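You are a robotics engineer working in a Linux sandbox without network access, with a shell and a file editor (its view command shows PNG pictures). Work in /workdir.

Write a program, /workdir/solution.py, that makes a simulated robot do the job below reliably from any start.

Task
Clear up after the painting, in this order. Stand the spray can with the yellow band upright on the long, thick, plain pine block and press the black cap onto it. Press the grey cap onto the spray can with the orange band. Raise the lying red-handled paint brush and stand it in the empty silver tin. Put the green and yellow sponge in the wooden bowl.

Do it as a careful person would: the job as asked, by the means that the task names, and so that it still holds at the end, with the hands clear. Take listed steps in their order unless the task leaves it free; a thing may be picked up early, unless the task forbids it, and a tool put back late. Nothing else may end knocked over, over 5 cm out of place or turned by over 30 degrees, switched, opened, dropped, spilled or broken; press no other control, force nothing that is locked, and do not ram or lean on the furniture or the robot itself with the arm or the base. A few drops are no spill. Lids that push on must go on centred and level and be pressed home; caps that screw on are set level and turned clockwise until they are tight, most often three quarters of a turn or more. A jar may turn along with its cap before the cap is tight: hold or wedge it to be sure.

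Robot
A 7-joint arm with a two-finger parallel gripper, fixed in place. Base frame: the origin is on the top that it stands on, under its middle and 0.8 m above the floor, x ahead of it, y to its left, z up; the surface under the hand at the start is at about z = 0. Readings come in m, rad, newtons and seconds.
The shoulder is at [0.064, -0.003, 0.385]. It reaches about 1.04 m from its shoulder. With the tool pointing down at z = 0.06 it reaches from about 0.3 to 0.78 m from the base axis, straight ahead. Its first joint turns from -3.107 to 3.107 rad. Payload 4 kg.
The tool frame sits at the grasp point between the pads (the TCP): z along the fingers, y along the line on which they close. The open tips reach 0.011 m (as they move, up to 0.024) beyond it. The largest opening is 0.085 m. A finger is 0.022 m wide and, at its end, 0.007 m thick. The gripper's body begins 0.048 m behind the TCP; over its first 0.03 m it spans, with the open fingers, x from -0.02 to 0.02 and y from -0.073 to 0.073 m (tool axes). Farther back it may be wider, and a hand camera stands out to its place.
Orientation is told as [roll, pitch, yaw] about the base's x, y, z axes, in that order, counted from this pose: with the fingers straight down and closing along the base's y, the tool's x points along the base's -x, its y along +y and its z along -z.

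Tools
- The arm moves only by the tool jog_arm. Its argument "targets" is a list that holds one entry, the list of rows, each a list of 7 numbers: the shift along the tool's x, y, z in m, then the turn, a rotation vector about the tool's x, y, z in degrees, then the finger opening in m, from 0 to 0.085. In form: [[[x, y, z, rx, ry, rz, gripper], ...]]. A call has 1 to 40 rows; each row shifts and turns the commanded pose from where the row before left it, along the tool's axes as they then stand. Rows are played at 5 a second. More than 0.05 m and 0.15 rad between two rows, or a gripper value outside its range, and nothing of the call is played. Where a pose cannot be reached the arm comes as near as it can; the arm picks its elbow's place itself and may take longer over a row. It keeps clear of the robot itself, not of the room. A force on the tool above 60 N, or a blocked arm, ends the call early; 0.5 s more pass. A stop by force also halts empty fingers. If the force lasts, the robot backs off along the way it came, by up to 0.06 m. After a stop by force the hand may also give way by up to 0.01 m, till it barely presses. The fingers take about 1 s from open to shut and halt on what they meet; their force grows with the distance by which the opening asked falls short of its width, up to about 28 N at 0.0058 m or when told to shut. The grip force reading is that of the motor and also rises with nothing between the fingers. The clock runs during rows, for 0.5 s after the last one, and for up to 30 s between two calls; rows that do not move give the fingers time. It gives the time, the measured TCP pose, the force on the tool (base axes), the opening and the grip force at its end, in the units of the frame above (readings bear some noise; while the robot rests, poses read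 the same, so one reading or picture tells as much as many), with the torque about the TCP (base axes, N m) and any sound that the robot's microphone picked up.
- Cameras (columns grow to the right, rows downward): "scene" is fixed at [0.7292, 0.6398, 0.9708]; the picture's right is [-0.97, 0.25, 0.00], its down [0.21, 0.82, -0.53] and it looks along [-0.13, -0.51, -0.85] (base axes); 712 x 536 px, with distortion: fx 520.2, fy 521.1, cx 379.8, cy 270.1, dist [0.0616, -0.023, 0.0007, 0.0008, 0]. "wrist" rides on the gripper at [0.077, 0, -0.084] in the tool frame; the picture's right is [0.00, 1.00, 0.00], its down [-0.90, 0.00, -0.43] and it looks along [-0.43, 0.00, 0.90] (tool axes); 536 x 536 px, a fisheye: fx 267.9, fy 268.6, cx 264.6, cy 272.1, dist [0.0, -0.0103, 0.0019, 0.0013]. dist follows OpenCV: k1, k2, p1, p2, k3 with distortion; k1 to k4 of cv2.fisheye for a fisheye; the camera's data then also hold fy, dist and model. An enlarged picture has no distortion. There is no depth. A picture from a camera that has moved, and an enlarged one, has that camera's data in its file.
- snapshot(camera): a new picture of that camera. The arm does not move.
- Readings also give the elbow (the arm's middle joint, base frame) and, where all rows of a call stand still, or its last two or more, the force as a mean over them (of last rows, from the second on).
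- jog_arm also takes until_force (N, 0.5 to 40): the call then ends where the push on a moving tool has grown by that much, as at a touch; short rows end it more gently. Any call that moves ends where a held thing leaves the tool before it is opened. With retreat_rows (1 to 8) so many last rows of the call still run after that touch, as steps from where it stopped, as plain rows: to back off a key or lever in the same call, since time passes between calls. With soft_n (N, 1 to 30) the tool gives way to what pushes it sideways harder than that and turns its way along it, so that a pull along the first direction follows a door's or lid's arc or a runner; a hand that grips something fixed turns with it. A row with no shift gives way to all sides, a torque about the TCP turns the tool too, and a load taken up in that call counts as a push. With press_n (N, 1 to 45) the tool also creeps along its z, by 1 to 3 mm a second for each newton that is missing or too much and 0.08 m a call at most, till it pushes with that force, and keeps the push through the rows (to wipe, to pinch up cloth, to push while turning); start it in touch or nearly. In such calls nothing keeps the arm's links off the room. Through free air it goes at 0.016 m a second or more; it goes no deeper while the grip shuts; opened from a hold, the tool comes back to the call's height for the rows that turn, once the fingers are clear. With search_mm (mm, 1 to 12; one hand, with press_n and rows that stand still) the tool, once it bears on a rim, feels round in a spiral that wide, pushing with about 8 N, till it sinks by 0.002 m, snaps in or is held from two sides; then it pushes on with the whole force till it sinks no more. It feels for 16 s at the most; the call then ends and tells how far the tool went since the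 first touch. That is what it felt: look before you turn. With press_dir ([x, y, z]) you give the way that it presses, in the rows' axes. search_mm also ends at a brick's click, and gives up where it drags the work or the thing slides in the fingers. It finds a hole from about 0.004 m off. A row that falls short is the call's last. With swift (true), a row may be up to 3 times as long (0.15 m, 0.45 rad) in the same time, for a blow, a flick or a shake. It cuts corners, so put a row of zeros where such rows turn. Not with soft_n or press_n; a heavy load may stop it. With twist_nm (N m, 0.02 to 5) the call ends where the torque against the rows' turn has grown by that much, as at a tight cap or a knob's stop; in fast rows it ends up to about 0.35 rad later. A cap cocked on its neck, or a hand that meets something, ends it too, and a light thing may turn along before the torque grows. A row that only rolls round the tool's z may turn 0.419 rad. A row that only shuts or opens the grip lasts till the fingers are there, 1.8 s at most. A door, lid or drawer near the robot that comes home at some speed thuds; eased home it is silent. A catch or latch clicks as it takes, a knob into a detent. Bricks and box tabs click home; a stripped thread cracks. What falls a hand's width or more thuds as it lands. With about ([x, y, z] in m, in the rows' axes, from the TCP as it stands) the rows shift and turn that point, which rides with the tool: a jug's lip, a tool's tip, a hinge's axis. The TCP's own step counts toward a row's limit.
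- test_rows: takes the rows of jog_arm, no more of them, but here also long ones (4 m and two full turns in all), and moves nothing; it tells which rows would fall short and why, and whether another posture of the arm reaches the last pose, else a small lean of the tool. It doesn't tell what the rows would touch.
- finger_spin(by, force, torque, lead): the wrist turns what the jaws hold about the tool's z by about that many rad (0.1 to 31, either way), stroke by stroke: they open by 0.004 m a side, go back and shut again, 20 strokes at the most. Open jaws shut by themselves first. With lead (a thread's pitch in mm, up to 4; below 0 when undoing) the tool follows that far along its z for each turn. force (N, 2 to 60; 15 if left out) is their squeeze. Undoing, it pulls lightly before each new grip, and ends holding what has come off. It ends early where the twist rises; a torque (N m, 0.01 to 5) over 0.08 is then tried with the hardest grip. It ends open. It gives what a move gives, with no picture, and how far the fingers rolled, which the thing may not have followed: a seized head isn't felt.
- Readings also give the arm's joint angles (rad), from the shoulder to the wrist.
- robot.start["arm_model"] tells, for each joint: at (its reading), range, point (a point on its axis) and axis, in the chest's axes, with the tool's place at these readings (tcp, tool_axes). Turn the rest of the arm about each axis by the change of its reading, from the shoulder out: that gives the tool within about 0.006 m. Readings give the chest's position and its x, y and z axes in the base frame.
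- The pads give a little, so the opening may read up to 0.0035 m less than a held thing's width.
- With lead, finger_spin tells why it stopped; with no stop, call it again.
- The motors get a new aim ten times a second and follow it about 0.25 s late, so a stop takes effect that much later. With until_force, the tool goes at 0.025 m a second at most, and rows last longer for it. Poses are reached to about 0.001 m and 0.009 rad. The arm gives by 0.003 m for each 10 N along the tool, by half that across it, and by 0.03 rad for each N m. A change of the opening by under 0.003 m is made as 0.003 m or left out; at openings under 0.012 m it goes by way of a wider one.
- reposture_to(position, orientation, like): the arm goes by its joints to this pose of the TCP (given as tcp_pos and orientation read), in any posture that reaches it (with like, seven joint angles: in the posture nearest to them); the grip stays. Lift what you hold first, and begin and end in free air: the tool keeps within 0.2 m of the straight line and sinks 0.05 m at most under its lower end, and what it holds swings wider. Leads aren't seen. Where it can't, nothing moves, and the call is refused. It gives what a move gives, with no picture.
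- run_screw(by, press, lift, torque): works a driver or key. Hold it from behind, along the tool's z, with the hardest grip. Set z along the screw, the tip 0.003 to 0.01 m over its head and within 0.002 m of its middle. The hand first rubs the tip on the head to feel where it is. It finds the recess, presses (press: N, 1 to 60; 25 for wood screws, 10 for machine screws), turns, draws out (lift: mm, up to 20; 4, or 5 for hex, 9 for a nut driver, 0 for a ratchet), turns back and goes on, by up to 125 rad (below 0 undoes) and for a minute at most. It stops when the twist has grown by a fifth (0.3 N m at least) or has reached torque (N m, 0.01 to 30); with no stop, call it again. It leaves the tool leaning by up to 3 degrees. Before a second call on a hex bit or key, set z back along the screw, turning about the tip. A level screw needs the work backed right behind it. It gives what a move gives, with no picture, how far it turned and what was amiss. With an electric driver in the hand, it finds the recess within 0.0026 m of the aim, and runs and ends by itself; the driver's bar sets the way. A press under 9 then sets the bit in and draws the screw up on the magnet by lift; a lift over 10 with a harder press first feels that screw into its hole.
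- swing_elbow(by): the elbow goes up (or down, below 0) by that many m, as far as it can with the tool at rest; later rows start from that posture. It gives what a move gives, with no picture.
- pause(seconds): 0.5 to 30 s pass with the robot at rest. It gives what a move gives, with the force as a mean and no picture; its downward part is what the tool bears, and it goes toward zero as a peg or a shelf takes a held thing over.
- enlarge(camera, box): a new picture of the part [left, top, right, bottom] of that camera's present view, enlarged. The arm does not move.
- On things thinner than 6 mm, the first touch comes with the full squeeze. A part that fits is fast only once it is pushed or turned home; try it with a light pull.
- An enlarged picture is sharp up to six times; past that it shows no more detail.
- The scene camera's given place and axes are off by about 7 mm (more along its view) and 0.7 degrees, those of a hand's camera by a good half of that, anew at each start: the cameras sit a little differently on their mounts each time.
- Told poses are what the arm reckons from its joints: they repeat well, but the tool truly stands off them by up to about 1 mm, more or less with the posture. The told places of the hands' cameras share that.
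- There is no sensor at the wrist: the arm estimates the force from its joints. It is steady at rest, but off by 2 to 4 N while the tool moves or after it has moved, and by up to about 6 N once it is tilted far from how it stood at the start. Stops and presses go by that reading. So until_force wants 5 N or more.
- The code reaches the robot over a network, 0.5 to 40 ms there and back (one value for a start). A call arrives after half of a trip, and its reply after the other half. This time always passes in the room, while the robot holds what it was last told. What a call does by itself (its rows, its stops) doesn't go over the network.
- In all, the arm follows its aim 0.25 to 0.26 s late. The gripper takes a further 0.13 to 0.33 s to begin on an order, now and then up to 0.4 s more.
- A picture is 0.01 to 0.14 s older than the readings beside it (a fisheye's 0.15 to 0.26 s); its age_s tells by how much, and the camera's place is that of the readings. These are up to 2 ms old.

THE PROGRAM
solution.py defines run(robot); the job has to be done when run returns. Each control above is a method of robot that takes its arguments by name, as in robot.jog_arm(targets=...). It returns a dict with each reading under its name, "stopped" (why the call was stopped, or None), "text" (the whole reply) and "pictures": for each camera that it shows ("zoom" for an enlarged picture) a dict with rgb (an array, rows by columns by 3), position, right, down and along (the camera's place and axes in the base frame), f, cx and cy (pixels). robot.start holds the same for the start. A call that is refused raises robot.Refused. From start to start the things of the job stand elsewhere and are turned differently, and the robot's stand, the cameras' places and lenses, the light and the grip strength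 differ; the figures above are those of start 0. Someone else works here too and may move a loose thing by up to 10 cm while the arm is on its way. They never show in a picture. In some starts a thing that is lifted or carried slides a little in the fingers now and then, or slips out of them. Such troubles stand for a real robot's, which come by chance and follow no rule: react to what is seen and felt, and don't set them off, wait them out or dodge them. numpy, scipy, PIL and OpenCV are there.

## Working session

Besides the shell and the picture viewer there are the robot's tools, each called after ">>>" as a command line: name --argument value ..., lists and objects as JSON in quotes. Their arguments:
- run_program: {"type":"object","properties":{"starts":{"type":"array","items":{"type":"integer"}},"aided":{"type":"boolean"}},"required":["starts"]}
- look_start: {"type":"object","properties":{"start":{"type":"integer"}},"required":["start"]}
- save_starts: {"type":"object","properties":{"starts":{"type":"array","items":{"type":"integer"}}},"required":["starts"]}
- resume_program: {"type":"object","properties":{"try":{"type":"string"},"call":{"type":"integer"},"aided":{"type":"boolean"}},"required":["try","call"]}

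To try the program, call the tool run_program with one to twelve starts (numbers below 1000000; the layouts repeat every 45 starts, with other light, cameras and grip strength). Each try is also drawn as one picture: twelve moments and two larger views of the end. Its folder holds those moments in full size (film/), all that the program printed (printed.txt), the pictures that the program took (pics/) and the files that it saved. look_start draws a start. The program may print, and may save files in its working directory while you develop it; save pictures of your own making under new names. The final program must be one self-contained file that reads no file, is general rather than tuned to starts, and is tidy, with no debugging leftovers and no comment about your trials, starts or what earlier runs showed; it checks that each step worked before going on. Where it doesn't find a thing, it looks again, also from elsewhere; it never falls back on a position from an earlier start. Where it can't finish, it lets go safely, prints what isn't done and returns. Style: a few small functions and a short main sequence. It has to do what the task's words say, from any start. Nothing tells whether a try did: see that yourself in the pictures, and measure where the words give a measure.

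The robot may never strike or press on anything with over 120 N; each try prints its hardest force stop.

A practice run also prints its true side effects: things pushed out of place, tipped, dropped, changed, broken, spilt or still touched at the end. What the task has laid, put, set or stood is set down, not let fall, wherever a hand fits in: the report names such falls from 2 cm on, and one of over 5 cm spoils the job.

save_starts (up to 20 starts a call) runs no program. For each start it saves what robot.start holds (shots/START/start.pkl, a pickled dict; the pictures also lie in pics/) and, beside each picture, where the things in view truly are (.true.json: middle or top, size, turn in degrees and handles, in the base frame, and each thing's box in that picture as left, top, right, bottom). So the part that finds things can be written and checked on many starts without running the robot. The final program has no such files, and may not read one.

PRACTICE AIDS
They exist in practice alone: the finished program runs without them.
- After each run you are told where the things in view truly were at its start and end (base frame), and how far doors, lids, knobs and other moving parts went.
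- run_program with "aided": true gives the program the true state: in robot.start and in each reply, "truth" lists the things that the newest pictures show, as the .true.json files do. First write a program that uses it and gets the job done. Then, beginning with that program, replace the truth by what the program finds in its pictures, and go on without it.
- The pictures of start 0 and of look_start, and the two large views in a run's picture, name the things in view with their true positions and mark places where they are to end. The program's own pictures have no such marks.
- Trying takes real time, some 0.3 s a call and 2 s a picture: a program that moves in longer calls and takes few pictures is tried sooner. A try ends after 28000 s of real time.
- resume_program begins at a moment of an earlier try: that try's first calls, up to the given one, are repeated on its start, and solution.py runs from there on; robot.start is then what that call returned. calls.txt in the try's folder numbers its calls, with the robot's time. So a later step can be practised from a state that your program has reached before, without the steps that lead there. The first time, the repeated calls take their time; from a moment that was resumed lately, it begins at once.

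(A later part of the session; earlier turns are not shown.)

>>> run_program --starts '[101,47,55,87,61,77]' --aided true

```text
start 101: the program ran to its end; ended at 562 s after 442 calls; force stops 0; side effects: none; picture: runs/019_start101/film.png
truly, at the start (base frame, m): black spray paint can middle [0.496, 0.588, 0.089], turned -5.0 degrees; pine offcut middle [0.228, 0.275, 0.019], turned 50.0 degrees; gray primer spray can middle [0.491, 0.357, 0.089], turned 10.0 degrees; paint brush middle [0.637, 0.165, 0.008], turned 58.0 degrees; brush tin middle [0.904, 0.063, 0.055], turned -138.0 degrees; sponge middle [0.689, 0.54, 0.016]; wooden candy bowl middle [0.571, -0.174, 0.031], turned -141.0 degrees; rear clamp handle middle [0.528, -0.229, 0.24], turned to -0.0 degrees (shut -288.0, open 3600.0); wooden handscrew clamp middle [0.368, -0.248, 0.236], turned -135.0 degrees; wood shavings middle [0.377, -0.267, 0.264], turned -128.0 degrees; handscrew jaw middle [0.306, -0.181, 0.236], slid to -0.0 (shut -0.004, open 0.05); wood shavings middle [0.303, -0.22, 0.265], turned -129.0 degrees; wood shavings middle [0.287, -0.205, 0.264], turned -131.0 degrees; wood shavings middle [0.276, -0.229, 0.265], turned -116.0 degrees; front clamp handle middle [0.24, -0.096, 0.24], turned to -0.0 degrees (shut -288.0, open 3600.0); wood shavings middle [0.275, -0.261, 0.265], turned -114.0 degrees
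truly, at the end (base frame, m): black spray paint can middle [0.229, 0.274, 0.127], turned 75.0 degrees; pine offcut middle [0.228, 0.275, 0.019], turned 50.0 degrees; gray primer spray can middle [0.492, 0.357, 0.089], turned 10.0 degrees; paint brush middle [0.881, 0.069, 0.106], turned -14.0 degrees; brush tin middle [0.904, 0.063, 0.055], turned -138.0 degrees; sponge middle [0.569, -0.178, 0.037]; wooden candy bowl middle [0.57, -0.178, 0.031], turned -141.0 degrees; rear clamp handle middle [0.528, -0.229, 0.24], turned to -0.0 degrees (shut -288.0, open 3600.0); thin twist bit middle [0.728, -0.049, 0.058], turned -135.0 degrees; thick twist bit middle [0.757, -0.021, 0.058], turned -135.0 degrees; bit stand middle [0.742, -0.035, 0.023], turned -135.0 degrees; medium forstner bit middle [0.785, 0.007, 0.058], turned -135.0 degrees; large forstner bit middle [0.813, 0.036, 0.058], turned -135.0 degrees; wooden handscrew clamp middle [0.368, -0.248, 0.236], turned -135.0 degrees; marked pine slat middle [0.728, 0.12, 0.01], turned -135.0 degrees; handscrew jaw middle [0.306, -0.181, 0.236], slid to -0.0 (shut -0.004, open 0.05)
truly, parts that move: rear clamp handle turns from -288 (shut) to 3600 (open) degrees: -0 at the start, -0 to -0 on the way, -0 at the end; handscrew jaw slides from -4 (shut) to 50 (open) mm: -0 at the start, -0 to -0 on the way, -0 at the end; front clamp handle turns from -288 (shut) to 3600 (open) degrees: -0 at the start, -0 to -0 on the way, -0 at the end; paint cupboard door turns from 0 (shut) to 110 (open) degrees: 0 at the start, 0 to 0 on the way, 0 at the end; shop light switch turns from -25 (shut) to 25 (open) degrees: 25 at the start, 25 to 25 on the way, 25 at the end

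start 47: the program ran to its end; ended at 2393 s after 1873 calls; force stops 0; side effects: black spray paint tipped; picture: runs/019_start47/film.png
truly, at the start (base frame, m): black spray paint can middle [0.722, 0.6, 0.089], turned 40.0 degrees; pine offcut middle [0.297, 0.283, 0.019], turned 164.0 degrees; gray primer spray can middle [0.509, 0.008, 0.089], turned -79.0 degrees; paint brush middle [0.542, 0.34, 0.008], turned 119.0 degrees; brush tin middle [1.052, 0.078, 0.055], turned 96.0 degrees; sponge middle [0.767, 0.265, 0.016]; wooden candy bowl middle [0.426, -0.266, 0.031], turned -18.0 degrees; front clamp handle middle [0.169, -0.166, 0.24], turned to -0.0 degrees (shut -288.0, open 3600.0); lid middle [0.368, -0.028, 0.026], turned -135.0 degrees; rear clamp handle middle [0.458, -0.3, 0.24], turned to -0.0 degrees (shut -288.0, open 3600.0); lid middle [0.297, 0.057, 0.026], turned -135.0 degrees; handscrew jaw middle [0.235, -0.252, 0.236], slid to -0.0 (shut -0.004, open 0.05); wooden handscrew clamp middle [0.297, -0.319, 0.236], turned -135.0 degrees; wood shavings middle [0.216, -0.275, 0.264], turned -131.0 degrees; wood shavings middle [0.232, -0.291, 0.265], turned -129.0 degrees; wood shavings middle [0.306, -0.338, 0.264], turned -128.0 degrees
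truly, at the end (base frame, m): black spray paint can middle [0.79, 0.705, 0.033], turned -34.0 degrees; pine offcut middle [0.297, 0.283, 0.019], turned 164.0 degrees; gray primer spray can middle [0.511, 0.007, 0.089], turned -79.0 degrees; paint brush middle [1.028, 0.078, 0.106], turned 2.0 degrees; brush tin middle [1.052, 0.078, 0.055], turned 96.0 degrees; sponge middle [0.428, -0.261, 0.037]; wooden candy bowl middle [0.428, -0.262, 0.031], turned -18.0 degrees; lid middle [0.321, 0.482, 0.026], turned 125.0 degrees
truly, parts that move: front clamp handle turns from -288 (shut) to 3600 (open) degrees: -0 at the start, -0 to -0 on the way, -0 at the end; rear clamp handle turns from -288 (shut) to 3600 (open) degrees: -0 at the start, -0 to -0 on the way, -0 at the end; handscrew jaw slides from -4 (shut) to 50 (open) mm: -0 at the start, -0 to -0 on the way, -0 at the end; paint cupboard door turns from 0 (shut) to 110 (open) degrees: 0 at the start, 0 to 0 on the way, 0 at the end; shop light switch turns from -25 (shut) to 25 (open) degrees: 25 at the start, 25 to 25 on the way, 25 at the end; marking drawer slides from 0 (shut) to 360 (open) mm: 0 at the start, 0 to 0 on the way, 0 at the end; sanding drawer slides from 0 (shut) to 360 (open) mm: 0 at the start, 0 to 0 on the way, 0 at the end
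yellow can: stopped in row 4: the held thing left the tool; the commanded pose is now the measured one
yellow can: the yellow can is nowhere to be seen
yellow can: no way to take it
yellow can: no way to take it
yellow can: no way to take it
yellow can: no way to take it
yellow can: no way to take it
yellow can: no way to take it
yellow can: no way to take it
yellow can: no way to take it
yellow can: no way to take it
yellow can: no way to take it
not done: yellow can to block
not done: black cap to yellow can
brush: the brush is nowhere to be seen
brush: the brush is nowhere to be seen
brush: the brush is nowhere to be seen
brush: the brush is nowhere to be seen
brush: the brush is nowhere to be seen
brush: the brush is nowhere to be seen
brush: the brush is nowhere to be seen
brush: the brush is nowhere to be seen
brush: the brush is nowhere to be seen
brush: the brush is nowhere to be seen
brush: the brush is nowhere to be seen
not done: brush to tin
sponge: things have moved
sponge: things have moved
sponge: things have moved
sponge: the sponge is nowhere to be seen
sponge: the sponge is nowhere to be seen
sponge: the sponge is nowhere to be seen
not done: sponge to bowl

start 55: the program ran to its end; ended at 484 s after 371 calls; force stops 0; side effects: none; picture: runs/019_start55/film.png
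truly, at the start (base frame, m): black spray paint can middle [0.554, 0.642, 0.089], turned 106.0 degrees; pine offcut middle [0.375, 0.359, 0.019], turned 92.0 degrees; gray primer spray can middle [0.613, -0.001, 0.089], turned 120.0 degrees; paint brush middle [0.501, 0.457, 0.008], turned -51.0 degrees; brush tin middle [0.707, 0.221, 0.055], turned -127.0 degrees; sponge middle [0.653, 0.52, 0.016]; wooden candy bowl middle [0.444, -0.089, 0.031], turned 48.0 degrees; front clamp handle middle [0.275, -0.06, 0.24], turned to -0.0 degrees (shut -288.0, open 3600.0); handscrew jaw middle [0.341, -0.146, 0.236], slid to -0.0 (shut -0.004, open 0.05); wood shavings middle [0.322, -0.169, 0.264], turned -131.0 degrees; wood shavings middle [0.338, -0.184, 0.265], turned -129.0 degrees; wooden handscrew clamp middle [0.403, -0.213, 0.236], turned -135.0 degrees; wood shavings middle [0.311, -0.193, 0.265], turned -116.0 degrees; rear clamp handle middle [0.564, -0.194, 0.24], turned to -0.0 degrees (shut -288.0, open 3600.0); wood shavings middle [0.292, -0.212, 0.264], turned -131.0 degrees; wood shavings middle [0.311, -0.226, 0.265], turned -114.0 degrees
truly, at the end (base frame, m): black spray paint can middle [0.557, 0.643, 0.089], turned 106.0 degrees; pine offcut middle [0.375, 0.359, 0.019], turned 92.0 degrees; gray primer spray can middle [0.614, -0.004, 0.089], turned 120.0 degrees; paint brush middle [0.702, 0.22, 0.114], turned -1.0 degrees; brush tin middle [0.707, 0.221, 0.055], turned -127.0 degrees; sponge middle [0.445, -0.086, 0.037]; wooden candy bowl middle [0.446, -0.086, 0.031], turned 48.0 degrees; front clamp handle middle [0.276, -0.06, 0.24], turned to 0.0 degrees (shut -288.0, open 3600.0); handscrew jaw middle [0.341, -0.146, 0.236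], slid to 0.0 (shut -0.004, open 0.05); lid middle [0.614, -0.004, 0.173], turned -179.0 degrees; wood shavings middle [0.322, -0.169, 0.264], turned -131.0 degrees; wood shavings middle [0.338, -0.184, 0.265], turned -129.0 degrees; wooden handscrew clamp middle [0.403, -0.213, 0.236], turned -135.0 degrees; wood shavings middle [0.311, -0.193, 0.265], turned -116.0 degrees; wood shavings middle [0.292, -0.212, 0.264], turned -131.0 degrees; wood shavings middle [0.412, -0.232, 0.264], turned -128.0 degrees
truly, parts that move: front clamp handle turns from -288 (shut) to 3600 (open) degrees: -0 at the start, -0 to -0 on the way, 0 at the end; handscrew jaw slides from -4 (shut) to 50 (open) mm: -0 at the start, -0 to -0 on the way, 0 at the end; rear clamp handle turns from -288 (shut) to 3600 (open) degrees: -0 at the start, -0 to -0 on the way, 0 at the end; shop light switch turns from -25 (shut) to 25 (open) degrees: 25 at the start, 25 to 25 on the way, 25 at the end; paint cupboard door turns from 0 (shut) to 110 (open) degrees: 0 at the start, 0 to 0 on the way, 0 at the end; sanding drawer slides from 0 (shut) to 360 (open) mm: 0 at the start, 0 to 0 on the way, 0 at the end
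yellow can: no way to take it
yellow can: no way to take it
yellow can: no way to take it
yellow can: no way to take it
yellow can: no way to take it
yellow can: no way to take it
yellow can: no way to take it
yellow can: no way to take it
yellow can: no way to take it
yellow can: no way to take it
yellow can: no way to take it
yellow can: no way to take it
not done: yellow can to block

start 87: the program ran to its end; ended at 600 s after 462 calls; force stops 0; side effects: none; picture: runs/019_start87/film.png
truly, at the start (base frame, m): black spray paint can middle [0.499, 0.577, 0.089], turned 57.0 degrees; pine offcut middle [0.569, 0.357, 0.019], turned -120.0 degrees; gray primer spray can middle [0.612, 0.143, 0.089], turned -21.0 degrees; paint brush middle [0.725, 0.352, 0.008], turned -141.0 degrees; brush tin middle [0.969, 0.11, 0.055], turned 65.0 degrees; sponge middle [0.728, 0.615, 0.016]; wooden candy bowl middle [0.509, -0.055, 0.031], turned 43.0 degrees; rear clamp handle middle [0.528, -0.229, 0.24], turned to -0.0 degrees (shut -288.0, open 3600.0); wooden handscrew clamp middle [0.368, -0.248, 0.236], turned -135.0 degrees; wood shavings middle [0.377, -0.267, 0.264], turned -128.0 degrees; handscrew jaw middle [0.306, -0.181, 0.236], slid to -0.0 (shut -0.004, open 0.05); wood shavings middle [0.303, -0.22, 0.265], turned -129.0 degrees; wood shavings middle [0.287, -0.205, 0.264], turned -131.0 degrees; front clamp handle middle [0.24, -0.096, 0.24], turned to -0.0 degrees (shut -288.0, open 3600.0); wood shavings middle [0.276, -0.229, 0.265], turned -116.0 degrees; lid middle [0.438, 0.043, 0.026], turned -135.0 degrees
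truly, at the end (base frame, m): black spray paint can middle [0.57, 0.357, 0.127], turned 27.0 degrees; pine offcut middle [0.569, 0.357, 0.019], turned -120.0 degrees; gray primer spray can middle [0.613, 0.142, 0.089], turned -21.0 degrees; paint brush middle [0.969, 0.113, 0.114], turned -29.0 degrees; brush tin middle [0.969, 0.11, 0.055], turned 65.0 degrees; sponge middle [0.51, -0.056, 0.037]; wooden candy bowl middle [0.509, -0.055, 0.031], turned 43.0 degrees; lid middle [0.613, 0.142, 0.173], turned -75.0 degrees; rear clamp handle middle [0.528, -0.229, 0.24], turned to -0.0 degrees (shut -288.0, open 3600.0); wooden handscrew clamp middle [0.368, -0.248, 0.236], turned -135.0 degrees; handscrew jaw middle [0.306, -0.181, 0.236], slid to -0.0 (shut -0.004, open 0.05); front clamp handle middle [0.24, -0.096, 0.24], turned to -0.0 degrees (shut -288.0, open 3600.0); wood shavings middle [0.287, -0.205, 0.264], turned -131.0 degrees; wood shavings middle [0.303, -0.22, 0.265], turned -129.0 degrees; thin twist bit middle [0.728, -0.049, 0.058], turned -135.0 degrees; wood shavings middle [0.276, -0.229, 0.265], turned -116.0 degrees
truly, parts that move: rear clamp handle turns from -288 (shut) to 3600 (open) degrees: -0 at the start, -0 to -0 on the way, -0 at the end; handscrew jaw slides from -4 (shut) to 50 (open) mm: -0 at the start, -0 to -0 on the way, -0 at the end; front clamp handle turns from -288 (shut) to 3600 (open) degrees: -0 at the start, -0 to -0 on the way, -0 at the end; shop light switch turns from -25 (shut) to 25 (open) degrees: 25 at the start, 25 to 25 on the way, 25 at the end; paint cupboard door turns from 0 (shut) to 110 (open) degrees: 0 at the start, 0 to 0 on the way, 0 at the end; sanding drawer slides from 0 (shut) to 360 (open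) mm: 0 at the start, 0 to 0 on the way, 0 at the end

start 61: the program ran to its end; ended at 610 s after 475 calls; force stops 0; side effects: none; picture: runs/019_start61/film.png
truly, at the start (base frame, m): black spray paint can middle [0.544, 0.415, 0.089], turned -62.0 degrees; pine offcut middle [0.358, 0.392, 0.019], turned -135.0 degrees; gray primer spray can middle [0.523, 0.168, 0.089], turned -154.0 degrees; paint brush middle [0.633, 0.316, 0.008], turned 22.0 degrees; brush tin middle [0.879, 0.123, 0.055], turned -149.0 degrees; sponge middle [0.739, 0.63, 0.016]; wooden candy bowl middle [0.507, -0.18, 0.031], turned -19.0 degrees; rear clamp handle middle [0.528, -0.229, 0.24], turned to -0.0 degrees (shut -288.0, open 3600.0); wooden handscrew clamp middle [0.368, -0.248, 0.236], turned -135.0 degrees; handscrew jaw middle [0.306, -0.181, 0.236], slid to -0.0 (shut -0.004, open 0.05); front clamp handle middle [0.24, -0.096, 0.24], turned to -0.0 degrees (shut -288.0, open 3600.0); wood shavings middle [0.303, -0.22, 0.265], turned -129.0 degrees; wood shavings middle [0.287, -0.205, 0.264], turned -131.0 degrees; wood shavings middle [0.377, -0.267, 0.264], turned -128.0 degrees; wood shavings middle [0.276, -0.229, 0.265], turned -116.0 degrees; wood shavings middle [0.275, -0.261, 0.265], turned -114.0 degrees
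truly, at the end (base frame, m): black spray paint can middle [0.361, 0.393, 0.127], turned -17.0 degrees; pine offcut middle [0.358, 0.392, 0.019], turned -135.0 degrees; gray primer spray can middle [0.525, 0.167, 0.089], turned -153.0 degrees; paint brush middle [0.859, 0.134, 0.106], turned -30.0 degrees; brush tin middle [0.879, 0.122, 0.055], turned -149.0 degrees; sponge middle [0.512, -0.174, 0.041]; wooden candy bowl middle [0.509, -0.176, 0.031], turned -21.0 degrees; lid middle [0.525, 0.167, 0.173], turned -115.0 degrees; rear clamp handle middle [0.528, -0.229, 0.24], turned to -0.0 degrees (shut -288.0, open 3600.0); wooden handscrew clamp middle [0.368, -0.248, 0.236], turned -135.0 degrees; handscrew jaw middle [0.306, -0.181, 0.236], slid to -0.0 (shut -0.004, open 0.05); front clamp handle middle [0.24, -0.096, 0.24], turned to -0.0 degrees (shut -288.0, open 3600.0); thin twist bit middle [0.728, -0.049, 0.058], turned -135.0 degrees; wood shavings middle [0.377, -0.267, 0.264], turned -128.0 degrees; thick twist bit middle [0.757, -0.021, 0.058], turned -135.0 degrees; bit stand middle [0.742, -0.035, 0.023], turned -135.0 degrees
truly, parts that move: rear clamp handle turns from -288 (shut) to 3600 (open) degrees: -0 at the start, -0 to -0 on the way, -0 at the end; handscrew jaw slides from -4 (shut) to 50 (open) mm: -0 at the start, -0 to -0 on the way, -0 at the end; front clamp handle turns from -288 (shut) to 3600 (open) degrees: -0 at the start, -0 to -0 on the way, -0 at the end; paint cupboard door turns from 0 (shut) to 110 (open) degrees: 0 at the start, 0 to 0 on the way, 0 at the end; shop light switch turns from -25 (shut) to 25 (open) degrees: 25 at the start, 25 to 25 on the way, 25 at the end
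brush: stopped in row 3: the held thing left the tool; the commanded pose is now the measured one
sponge: things have moved

start 77: the program ran to its end; ended at 1436 s after 1113 calls; force stops 0; side effects: none; picture: runs/019_start77/film.png
truly, at the start (base frame, m): black spray paint can middle [0.672, 0.433, 0.089], turned 123.0 degrees; pine offcut middle [0.394, 0.406, 0.019], turned 117.0 degrees; gray primer spray can middle [0.544, 0.228, 0.089], turned -167.0 degrees; paint brush middle [0.7, 0.332, 0.008], turned -135.0 degrees; brush tin middle [1.054, 0.11, 0.055], turned 71.0 degrees; sponge middle [0.749, 0.6, 0.016]; wooden candy bowl middle [0.518, -0.141, 0.031], turned 24.0 degrees; lid middle [0.403, 0.163, 0.026], turned -135.0 degrees; front clamp handle middle [0.275, -0.06, 0.24], turned to -0.0 degrees (shut -288.0, open 3600.0); lid middle [0.474, 0.078, 0.026], turned -135.0 degrees; shop light switch middle [0.539, -0.141, 0.58], turned to 25.0 degrees (shut -25.0, open 25.0)
truly, at the end (base frame, m): black spray paint can middle [0.396, 0.407, 0.127], turned -177.0 degrees; pine offcut middle [0.395, 0.406, 0.019], turned 117.0 degrees; gray primer spray can middle [0.544, 0.228, 0.089], turned -167.0 degrees; paint brush middle [1.03, 0.11, 0.106], turned 0.0 degrees; brush tin middle [1.054, 0.11, 0.055], turned 71.0 degrees; sponge middle [0.518, -0.142, 0.039]; wooden candy bowl middle [0.518, -0.14, 0.031], turned 24.0 degrees; lid middle [0.574, 0.083, 0.026], turned 41.0 degrees; rear clamp handle middle [0.558, -0.204, 0.24], turned to 0.0 degrees (shut -288.0, open 3600.0); thin twist bit middle [0.764, -0.014, 0.058], turned -135.0 degrees; thick twist bit middle [0.792, 0.014, 0.058], turned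 -135.0 degrees; bit stand middle [0.778, 0.0, 0.023], turned -135.0 degrees; wooden handscrew clamp middle [0.397, -0.223, 0.236], turned -135.0 degrees; medium forstner bit middle [0.82, 0.043, 0.058], turned -135.0 degrees; handscrew jaw middle [0.335, -0.156, 0.236], slid to 0.0 (shut -0.004, open 0.05); marked pine slat middle [0.764, 0.156, 0.01], turned -135.0 degrees
truly, parts that move: front clamp handle turns from -288 (shut) to 3600 (open) degrees: -0 at the start, -0 to -0 on the way, 0 at the end; shop light switch turns from -25 (shut) to 25 (open) degrees: 25 at the start, 25 to 25 on the way, 25 at the end; handscrew jaw slides from -4 (shut) to 50 (open) mm: -0 at the start, -0 to -0 on the way, 0 at the end; paint cupboard door turns from 0 (shut) to 110 (open) degrees: 0 at the start, 0 to 0 on the way, 0 at the end; rear clamp handle turns from -288 (shut) to 3600 (open) degrees: -0 at the start, -0 to -0 on the way, 0 at the end; marking drawer slides from 0 (shut) to 360 (open) mm: 0 at the start, 0 to 0 on the way, 0 at the end
grey cap: the held thing left the tool; the commanded pose is now the measured one
grey cap: it didn't come down to its place
grey cap: it didn't come down to its place
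grey cap: it didn't come down to its place
grey cap: things have moved
grey cap: it didn't come down to its place
grey cap: it didn't come down to its place
grey cap: it didn't come down to its place
grey cap: it didn't come down to its place
grey cap: it didn't come down to its place
grey cap: it didn't come down to its place
grey cap: it didn't come down to its place
not done: grey cap to orange can
brush: stopped in row 2: the held thing left the tool; the commanded pose is now the measured one
brush: stopped in row 5: the held thing left the tool; the commanded pose is now the measured one
brush: the held thing left the tool; the commanded pose is now the measured one
brush: the brush is nowhere to be seen
brush: the brush is nowhere to be seen
brush: the brush is nowhere to be seen
brush: the brush is nowhere to be seen
brush: the brush is nowhere to be seen
brush: the brush is nowhere to be seen
brush: the brush is nowhere to be seen
not done: brush to tin
```

```bash
cd /workdir; ls; ls parts dev runs | head -100; wc -l parts/*; cat parts/00_head.py parts/10_geom.py parts/20_arm.py
```

```text
dev
parts
pics
runs
shots
solution.py
start0
view
dev:
band.py
base0.py
build.sh
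cal0.py
cal1.py
col0.py
collect.py
det0.py
det1.py
drag.py
fitcan.py
harness.py
k0.py
k1.py
lay.py
lib.py
mont.py
ov0.py
ov1.py
pics.py
plan0.py
plan1.py
plan2.py
plan3.py
plan4.py
st0.py
t1.py
t2.py
t3.py

parts:
00_head.py
10_geom.py
20_arm.py
25_shape.py
30_view.py
35_find.py
40_hand.py
50_room.py
60_plan.py
70_look.py
80_act.py
90_main.py

runs:
004_start0
005_start0
006_start0
007_start0
008_start0
009_start0
010_start0
011_start0
012_start1
012_start10
012_start22
013_start10
013_start22
013_start41
014_start0
014_start10
014_start13
014_start18
014_start2
014_start22
014_start41
014_start44
015_start2
016_start0
016_start10
016_start13
016_start18
016_start22
016_start41
016_start44
017_start42
018_start0
019_start101
019_start47
019_start55
019_start61
019_start77
019_start87
   27 parts/00_head.py
   67 parts/10_geom.py
  104 parts/20_arm.py
   73 parts/25_shape.py
  186 parts/30_view.py
  108 parts/35_find.py
   79 parts/40_hand.py
  154 parts/50_room.py
  126 parts/60_plan.py
  154 parts/70_look.py
  122 parts/80_act.py
   42 parts/90_main.py
 1242 total
"""Clear up after the painting: cap both spray cans, stand the brush in the tin, put the sponge in the bowl.

The hand camera surveys the bench first. That calibrates both cameras, maps the obstacles in stereo and
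finds the things by their shapes and colours. Each move is checked against the map before it is played,
each thing is looked at again as the hand closes in, and each step is checked before the next begins.
Poses are 4 x 4 matrices in the base frame; lengths are in m, angles in rad.
"""
import copy
import functools
import itertools
from dataclasses import dataclass

import cv2
import numpy as np
from scipy import ndimage
from scipy.optimize import least_squares, linear_sum_assignment
from scipy.spatial import cKDTree
from scipy.spatial.transform import Rotation

UP = np.array([0.0, 0.0, 1.0])
OPEN = 0.085


class Trouble(Exception):
    """A step went wrong; it may be tried again."""


# ---------------------------------------------------------------- poses

def frame(position=(0, 0, 0), turn=(0, 0, 0)):
    """The pose with this position and rotation vector."""
    pose = np.eye(4)
    pose[:3, :3] = cv2.Rodrigues(np.array(turn, float))[0]
    pose[:3, 3] = position
    return pose


def carry(pose, points):
    return np.asarray(points) @ pose[:3, :3].T + pose[:3, 3]


def shifted(pose, shift):
    return frame(shift) @ pose


def turn_of(matrix):
    return Rotation.from_matrix(matrix[:3, :3]).as_rotvec()


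def gap(a, b):
    """Distance and angle between two poses."""
    return np.linalg.norm(a[:3, 3] - b[:3, 3]), np.linalg.norm(turn_of(a[:3, :3].T @ b[:3, :3]))


def between(a, b, share):
    pose = a @ frame(turn=share * turn_of(a[:3, :3].T @ b[:3, :3]))
    pose[:3, 3] = a[:3, 3] + share * (b[:3, 3] - a[:3, 3])
    return pose


def aim(position, heading, tilt):
    """Tool pose that leans from straight down towards a heading, with the hand camera on that side."""
    return frame(position, heading * UP) @ frame(turn=(0, -tilt, 0)) @ frame(turn=(np.pi, 0, 0))


def frames(shifts, turns):
    """Many poses at once."""
    poses = np.tile(np.eye(4), (len(shifts), 1, 1))
    poses[:, :3, :3], poses[:, :3, 3] = Rotation.from_rotvec(turns).as_matrix(), shifts
    return poses


def grid_of(radius, step):
    """Level points, evenly spaced, that fill a disc round the origin."""
    x, y = np.meshgrid(*[step * np.arange(-int(radius / step), int(radius / step) + 1)] * 2)
    return np.dstack([x, y, 0 * x])[np.hypot(x, y) <= radius]


def thinned(points, step, least=1):
    """One point for each cube of this size that holds at least so many."""
    points = points.reshape(-1, 3)
    cubes = np.round(points / step).astype(np.int64) @ [1 << 40, 1 << 20, 1]
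    _, first, counts = np.unique(cubes, return_index=True, return_counts=True)
    return points[first[counts >= least]]


def unit(vectors):
    return vectors / (np.linalg.norm(vectors, axis=-1, keepdims=True) + 1e-12)


def wrap(angle):
    return (angle + np.pi) % (2 * np.pi) - np.pi


# ---------------------------------------------------------------- the arm's geometry

HAND = np.array([*[[0.007, y, -0.06, 0.014] for y in (-0.014, 0, 0.014)],
                 [0, 0.018, -0.082, 0.034], [0, -0.018, -0.082, 0.034], [0, 0, -0.105, 0.041], [0, 0, -0.135, 0.043],
                 [0, 0, -0.165, 0.043], [0, 0, -0.2, 0.045], [0, 0, -0.235, 0.047], [0, 0, -0.27, 0.052],
                 [0.082, 0, -0.097, 0.026], [0.052, 0, -0.11, 0.02], [-0.04, 0, -0.13, 0.022],
                 [0.055, 0.028, -0.165, 0.026], [0.055, 0, -0.165, 0.028], [0.055, -0.028, -0.165, 0.026]])


def tip_reach(opening):
    """How far the finger tips reach beyond the TCP."""
    return 0.024 - 0.013 * (opening / OPEN) ** 2.5


def hand_balls(opening):
    """Balls (x, y, z, radius) in the tool frame that cover the hand."""
    y, tip = opening / 2, tip_reach(opening)
    finger = np.array([[0.006, y + 0.004, tip - 0.006, 0.006], [-0.006, y + 0.004, tip - 0.006, 0.006],
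                       [0, y + 0.004, tip - 0.022, 0.012], [0, y + 0.009, tip - 0.042, 0.015],
                       [0, 0.6 * y + 0.029, tip - 0.058, 0.019], [0, 0.3 * y + 0.04, -0.07, 0.02]])
    return np.vstack([finger, finger * [1, -1, 1, 1], HAND])


class Arm:
    """Forward and inverse kinematics from the robot's own arm model."""

    def __init__(self, start):
        model, chest = start["arm_model"], np.array(start["chest position"])
        self.at, self.limits = np.array(model["at"]), np.array(model["range"])
        self.points, self.axes = np.array(model["point"]) + chest, unit(np.array(model["axis"]))
        self.tool = frame(np.array(model["tcp"]) + chest, turn_of(np.array(model["tool_axes"]).T))
        tool, points, _ = self.forward(np.zeros(7))
        self.shoulder = np.array([*points[0, :2], points[1, 2]])
        self.lengths = np.diff([points[1, 2], points[3, 2], points[5, 2], tool[2, 3]])
        self.upright = tool[:3, :3]

    def forward(self, joints):
        """Tool pose, and a point and the direction of each joint's axis."""
        moved, points, axes = np.eye(4), [], []
        for point, axis, angle in zip(self.points, self.axes, joints - self.at):
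            points.append(carry(moved, point))
            axes.append(moved[:3, :3] @ axis)
            step = frame(turn=axis * angle)
            step[:3, 3] = point - step[:3, :3] @ point
            moved = moved @ step
        return moved @ self.tool, np.array(points), np.array(axes)

    def heading(self, position):
        return np.arctan2(position[1] - self.shoulder[1], position[0] - self.shoulder[0])

    def radius(self, position):
        return np.linalg.norm(position[:2] - self.shoulder[:2])

    def polar(self, heading, radius, height):
        return np.array([*(self.shoulder[:2] + radius * np.array([np.cos(heading), np.sin(heading)])), height])

    def within(self, joints, margin=0.04):
        return bool(np.all((joints > self.limits[:, 0] + margin) & (joints < self.limits[:, 1] - margin)))

    def postures(self, pose):
        """Joint angles that reach a pose with the elbow up, the least twisted wrist first."""
        upper, fore, hand = self.lengths
        wrist = pose[:3, 3] - hand * pose[:3, 2] - self.shoulder
        cosine = (wrist @ wrist - upper ** 2 - fore ** 2) / (2 * upper * fore)
        if abs(cosine) > 0.98:
            return []
        elbow, base = np.arccos(cosine), np.arctan2(wrist[1], wrist[0])
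        lean = np.arctan2(np.hypot(*wrist[:2]), wrist[2]) - np.arctan2(fore * np.sin(elbow), upper + fore * cosine)
        forearm = frame(turn=base * UP) @ frame(turn=(0, lean + elbow, 0))
        rest = forearm[:3, :3].T @ pose[:3, :3] @ self.upright.T
        twist = np.arctan2(rest[1, 2], rest[0, 2])
        roll = np.arctan2(rest[1, 0] - rest[0, 1], rest[0, 0] + rest[1, 1]) - twist
        bend = np.arccos(np.clip(rest[2, 2], -1, 1))
        both = [np.array([base, lean, 0, elbow, wrap(flip - twist), bend * np.cos(flip), wrap(flip - roll)])
                for flip in (0, np.pi)]
        return sorted((q for q in both if self.within(q, 0.08)), key=lambda q: abs(q[4]) + 0.5 * abs(q[6]))

    def follow(self, joints, goal):
        """The postures that the arm passes on a straight jog to a pose; None if it would fall short."""
        begin = self.forward(joints)[0]
        distance, angle = gap(begin, goal)
        path = []
        for share in np.linspace(0, 1, int(max(distance / 0.012, angle / 0.06)) + 2)[1:]:
            wanted = between(begin, goal, share)
            for _ in range(8):
                tool, points, axes = self.forward(joints)
                error = np.r_[wanted[:3, 3] - tool[:3, 3], turn_of(wanted[:3, :3] @ tool[:3, :3].T)]
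                if np.abs(error).max() < 5e-4:
                    break
                jacobian = np.r_[np.cross(axes, tool[:3, 3] - points).T, axes.T]
                joints = joints + jacobian.T @ np.linalg.solve(jacobian @ jacobian.T + 1e-4 * np.eye(6), error)
            if np.abs(error).max() > 2e-3 or not self.within(joints, 0.01):
                return None
            path.append(joints)
        return path

    def balls(self, joints, tool_balls):
        """Balls in the base frame that cover the links, followed by the given ones of the tool."""
        tool, points, _ = self.forward(joints)
        links = np.vstack([np.linspace(points[1], points[3], 9)[3:], np.linspace(points[3], points[5], 8)[1:]])
        radii = [0.052] * 4 + [0.06, 0.066, 0.06] + [0.05] * 4 + [0.054, 0.06]
        return np.vstack([np.c_[links, radii], np.c_[carry(tool, tool_balls[:, :3]), tool_balls[:, 3]]])
```

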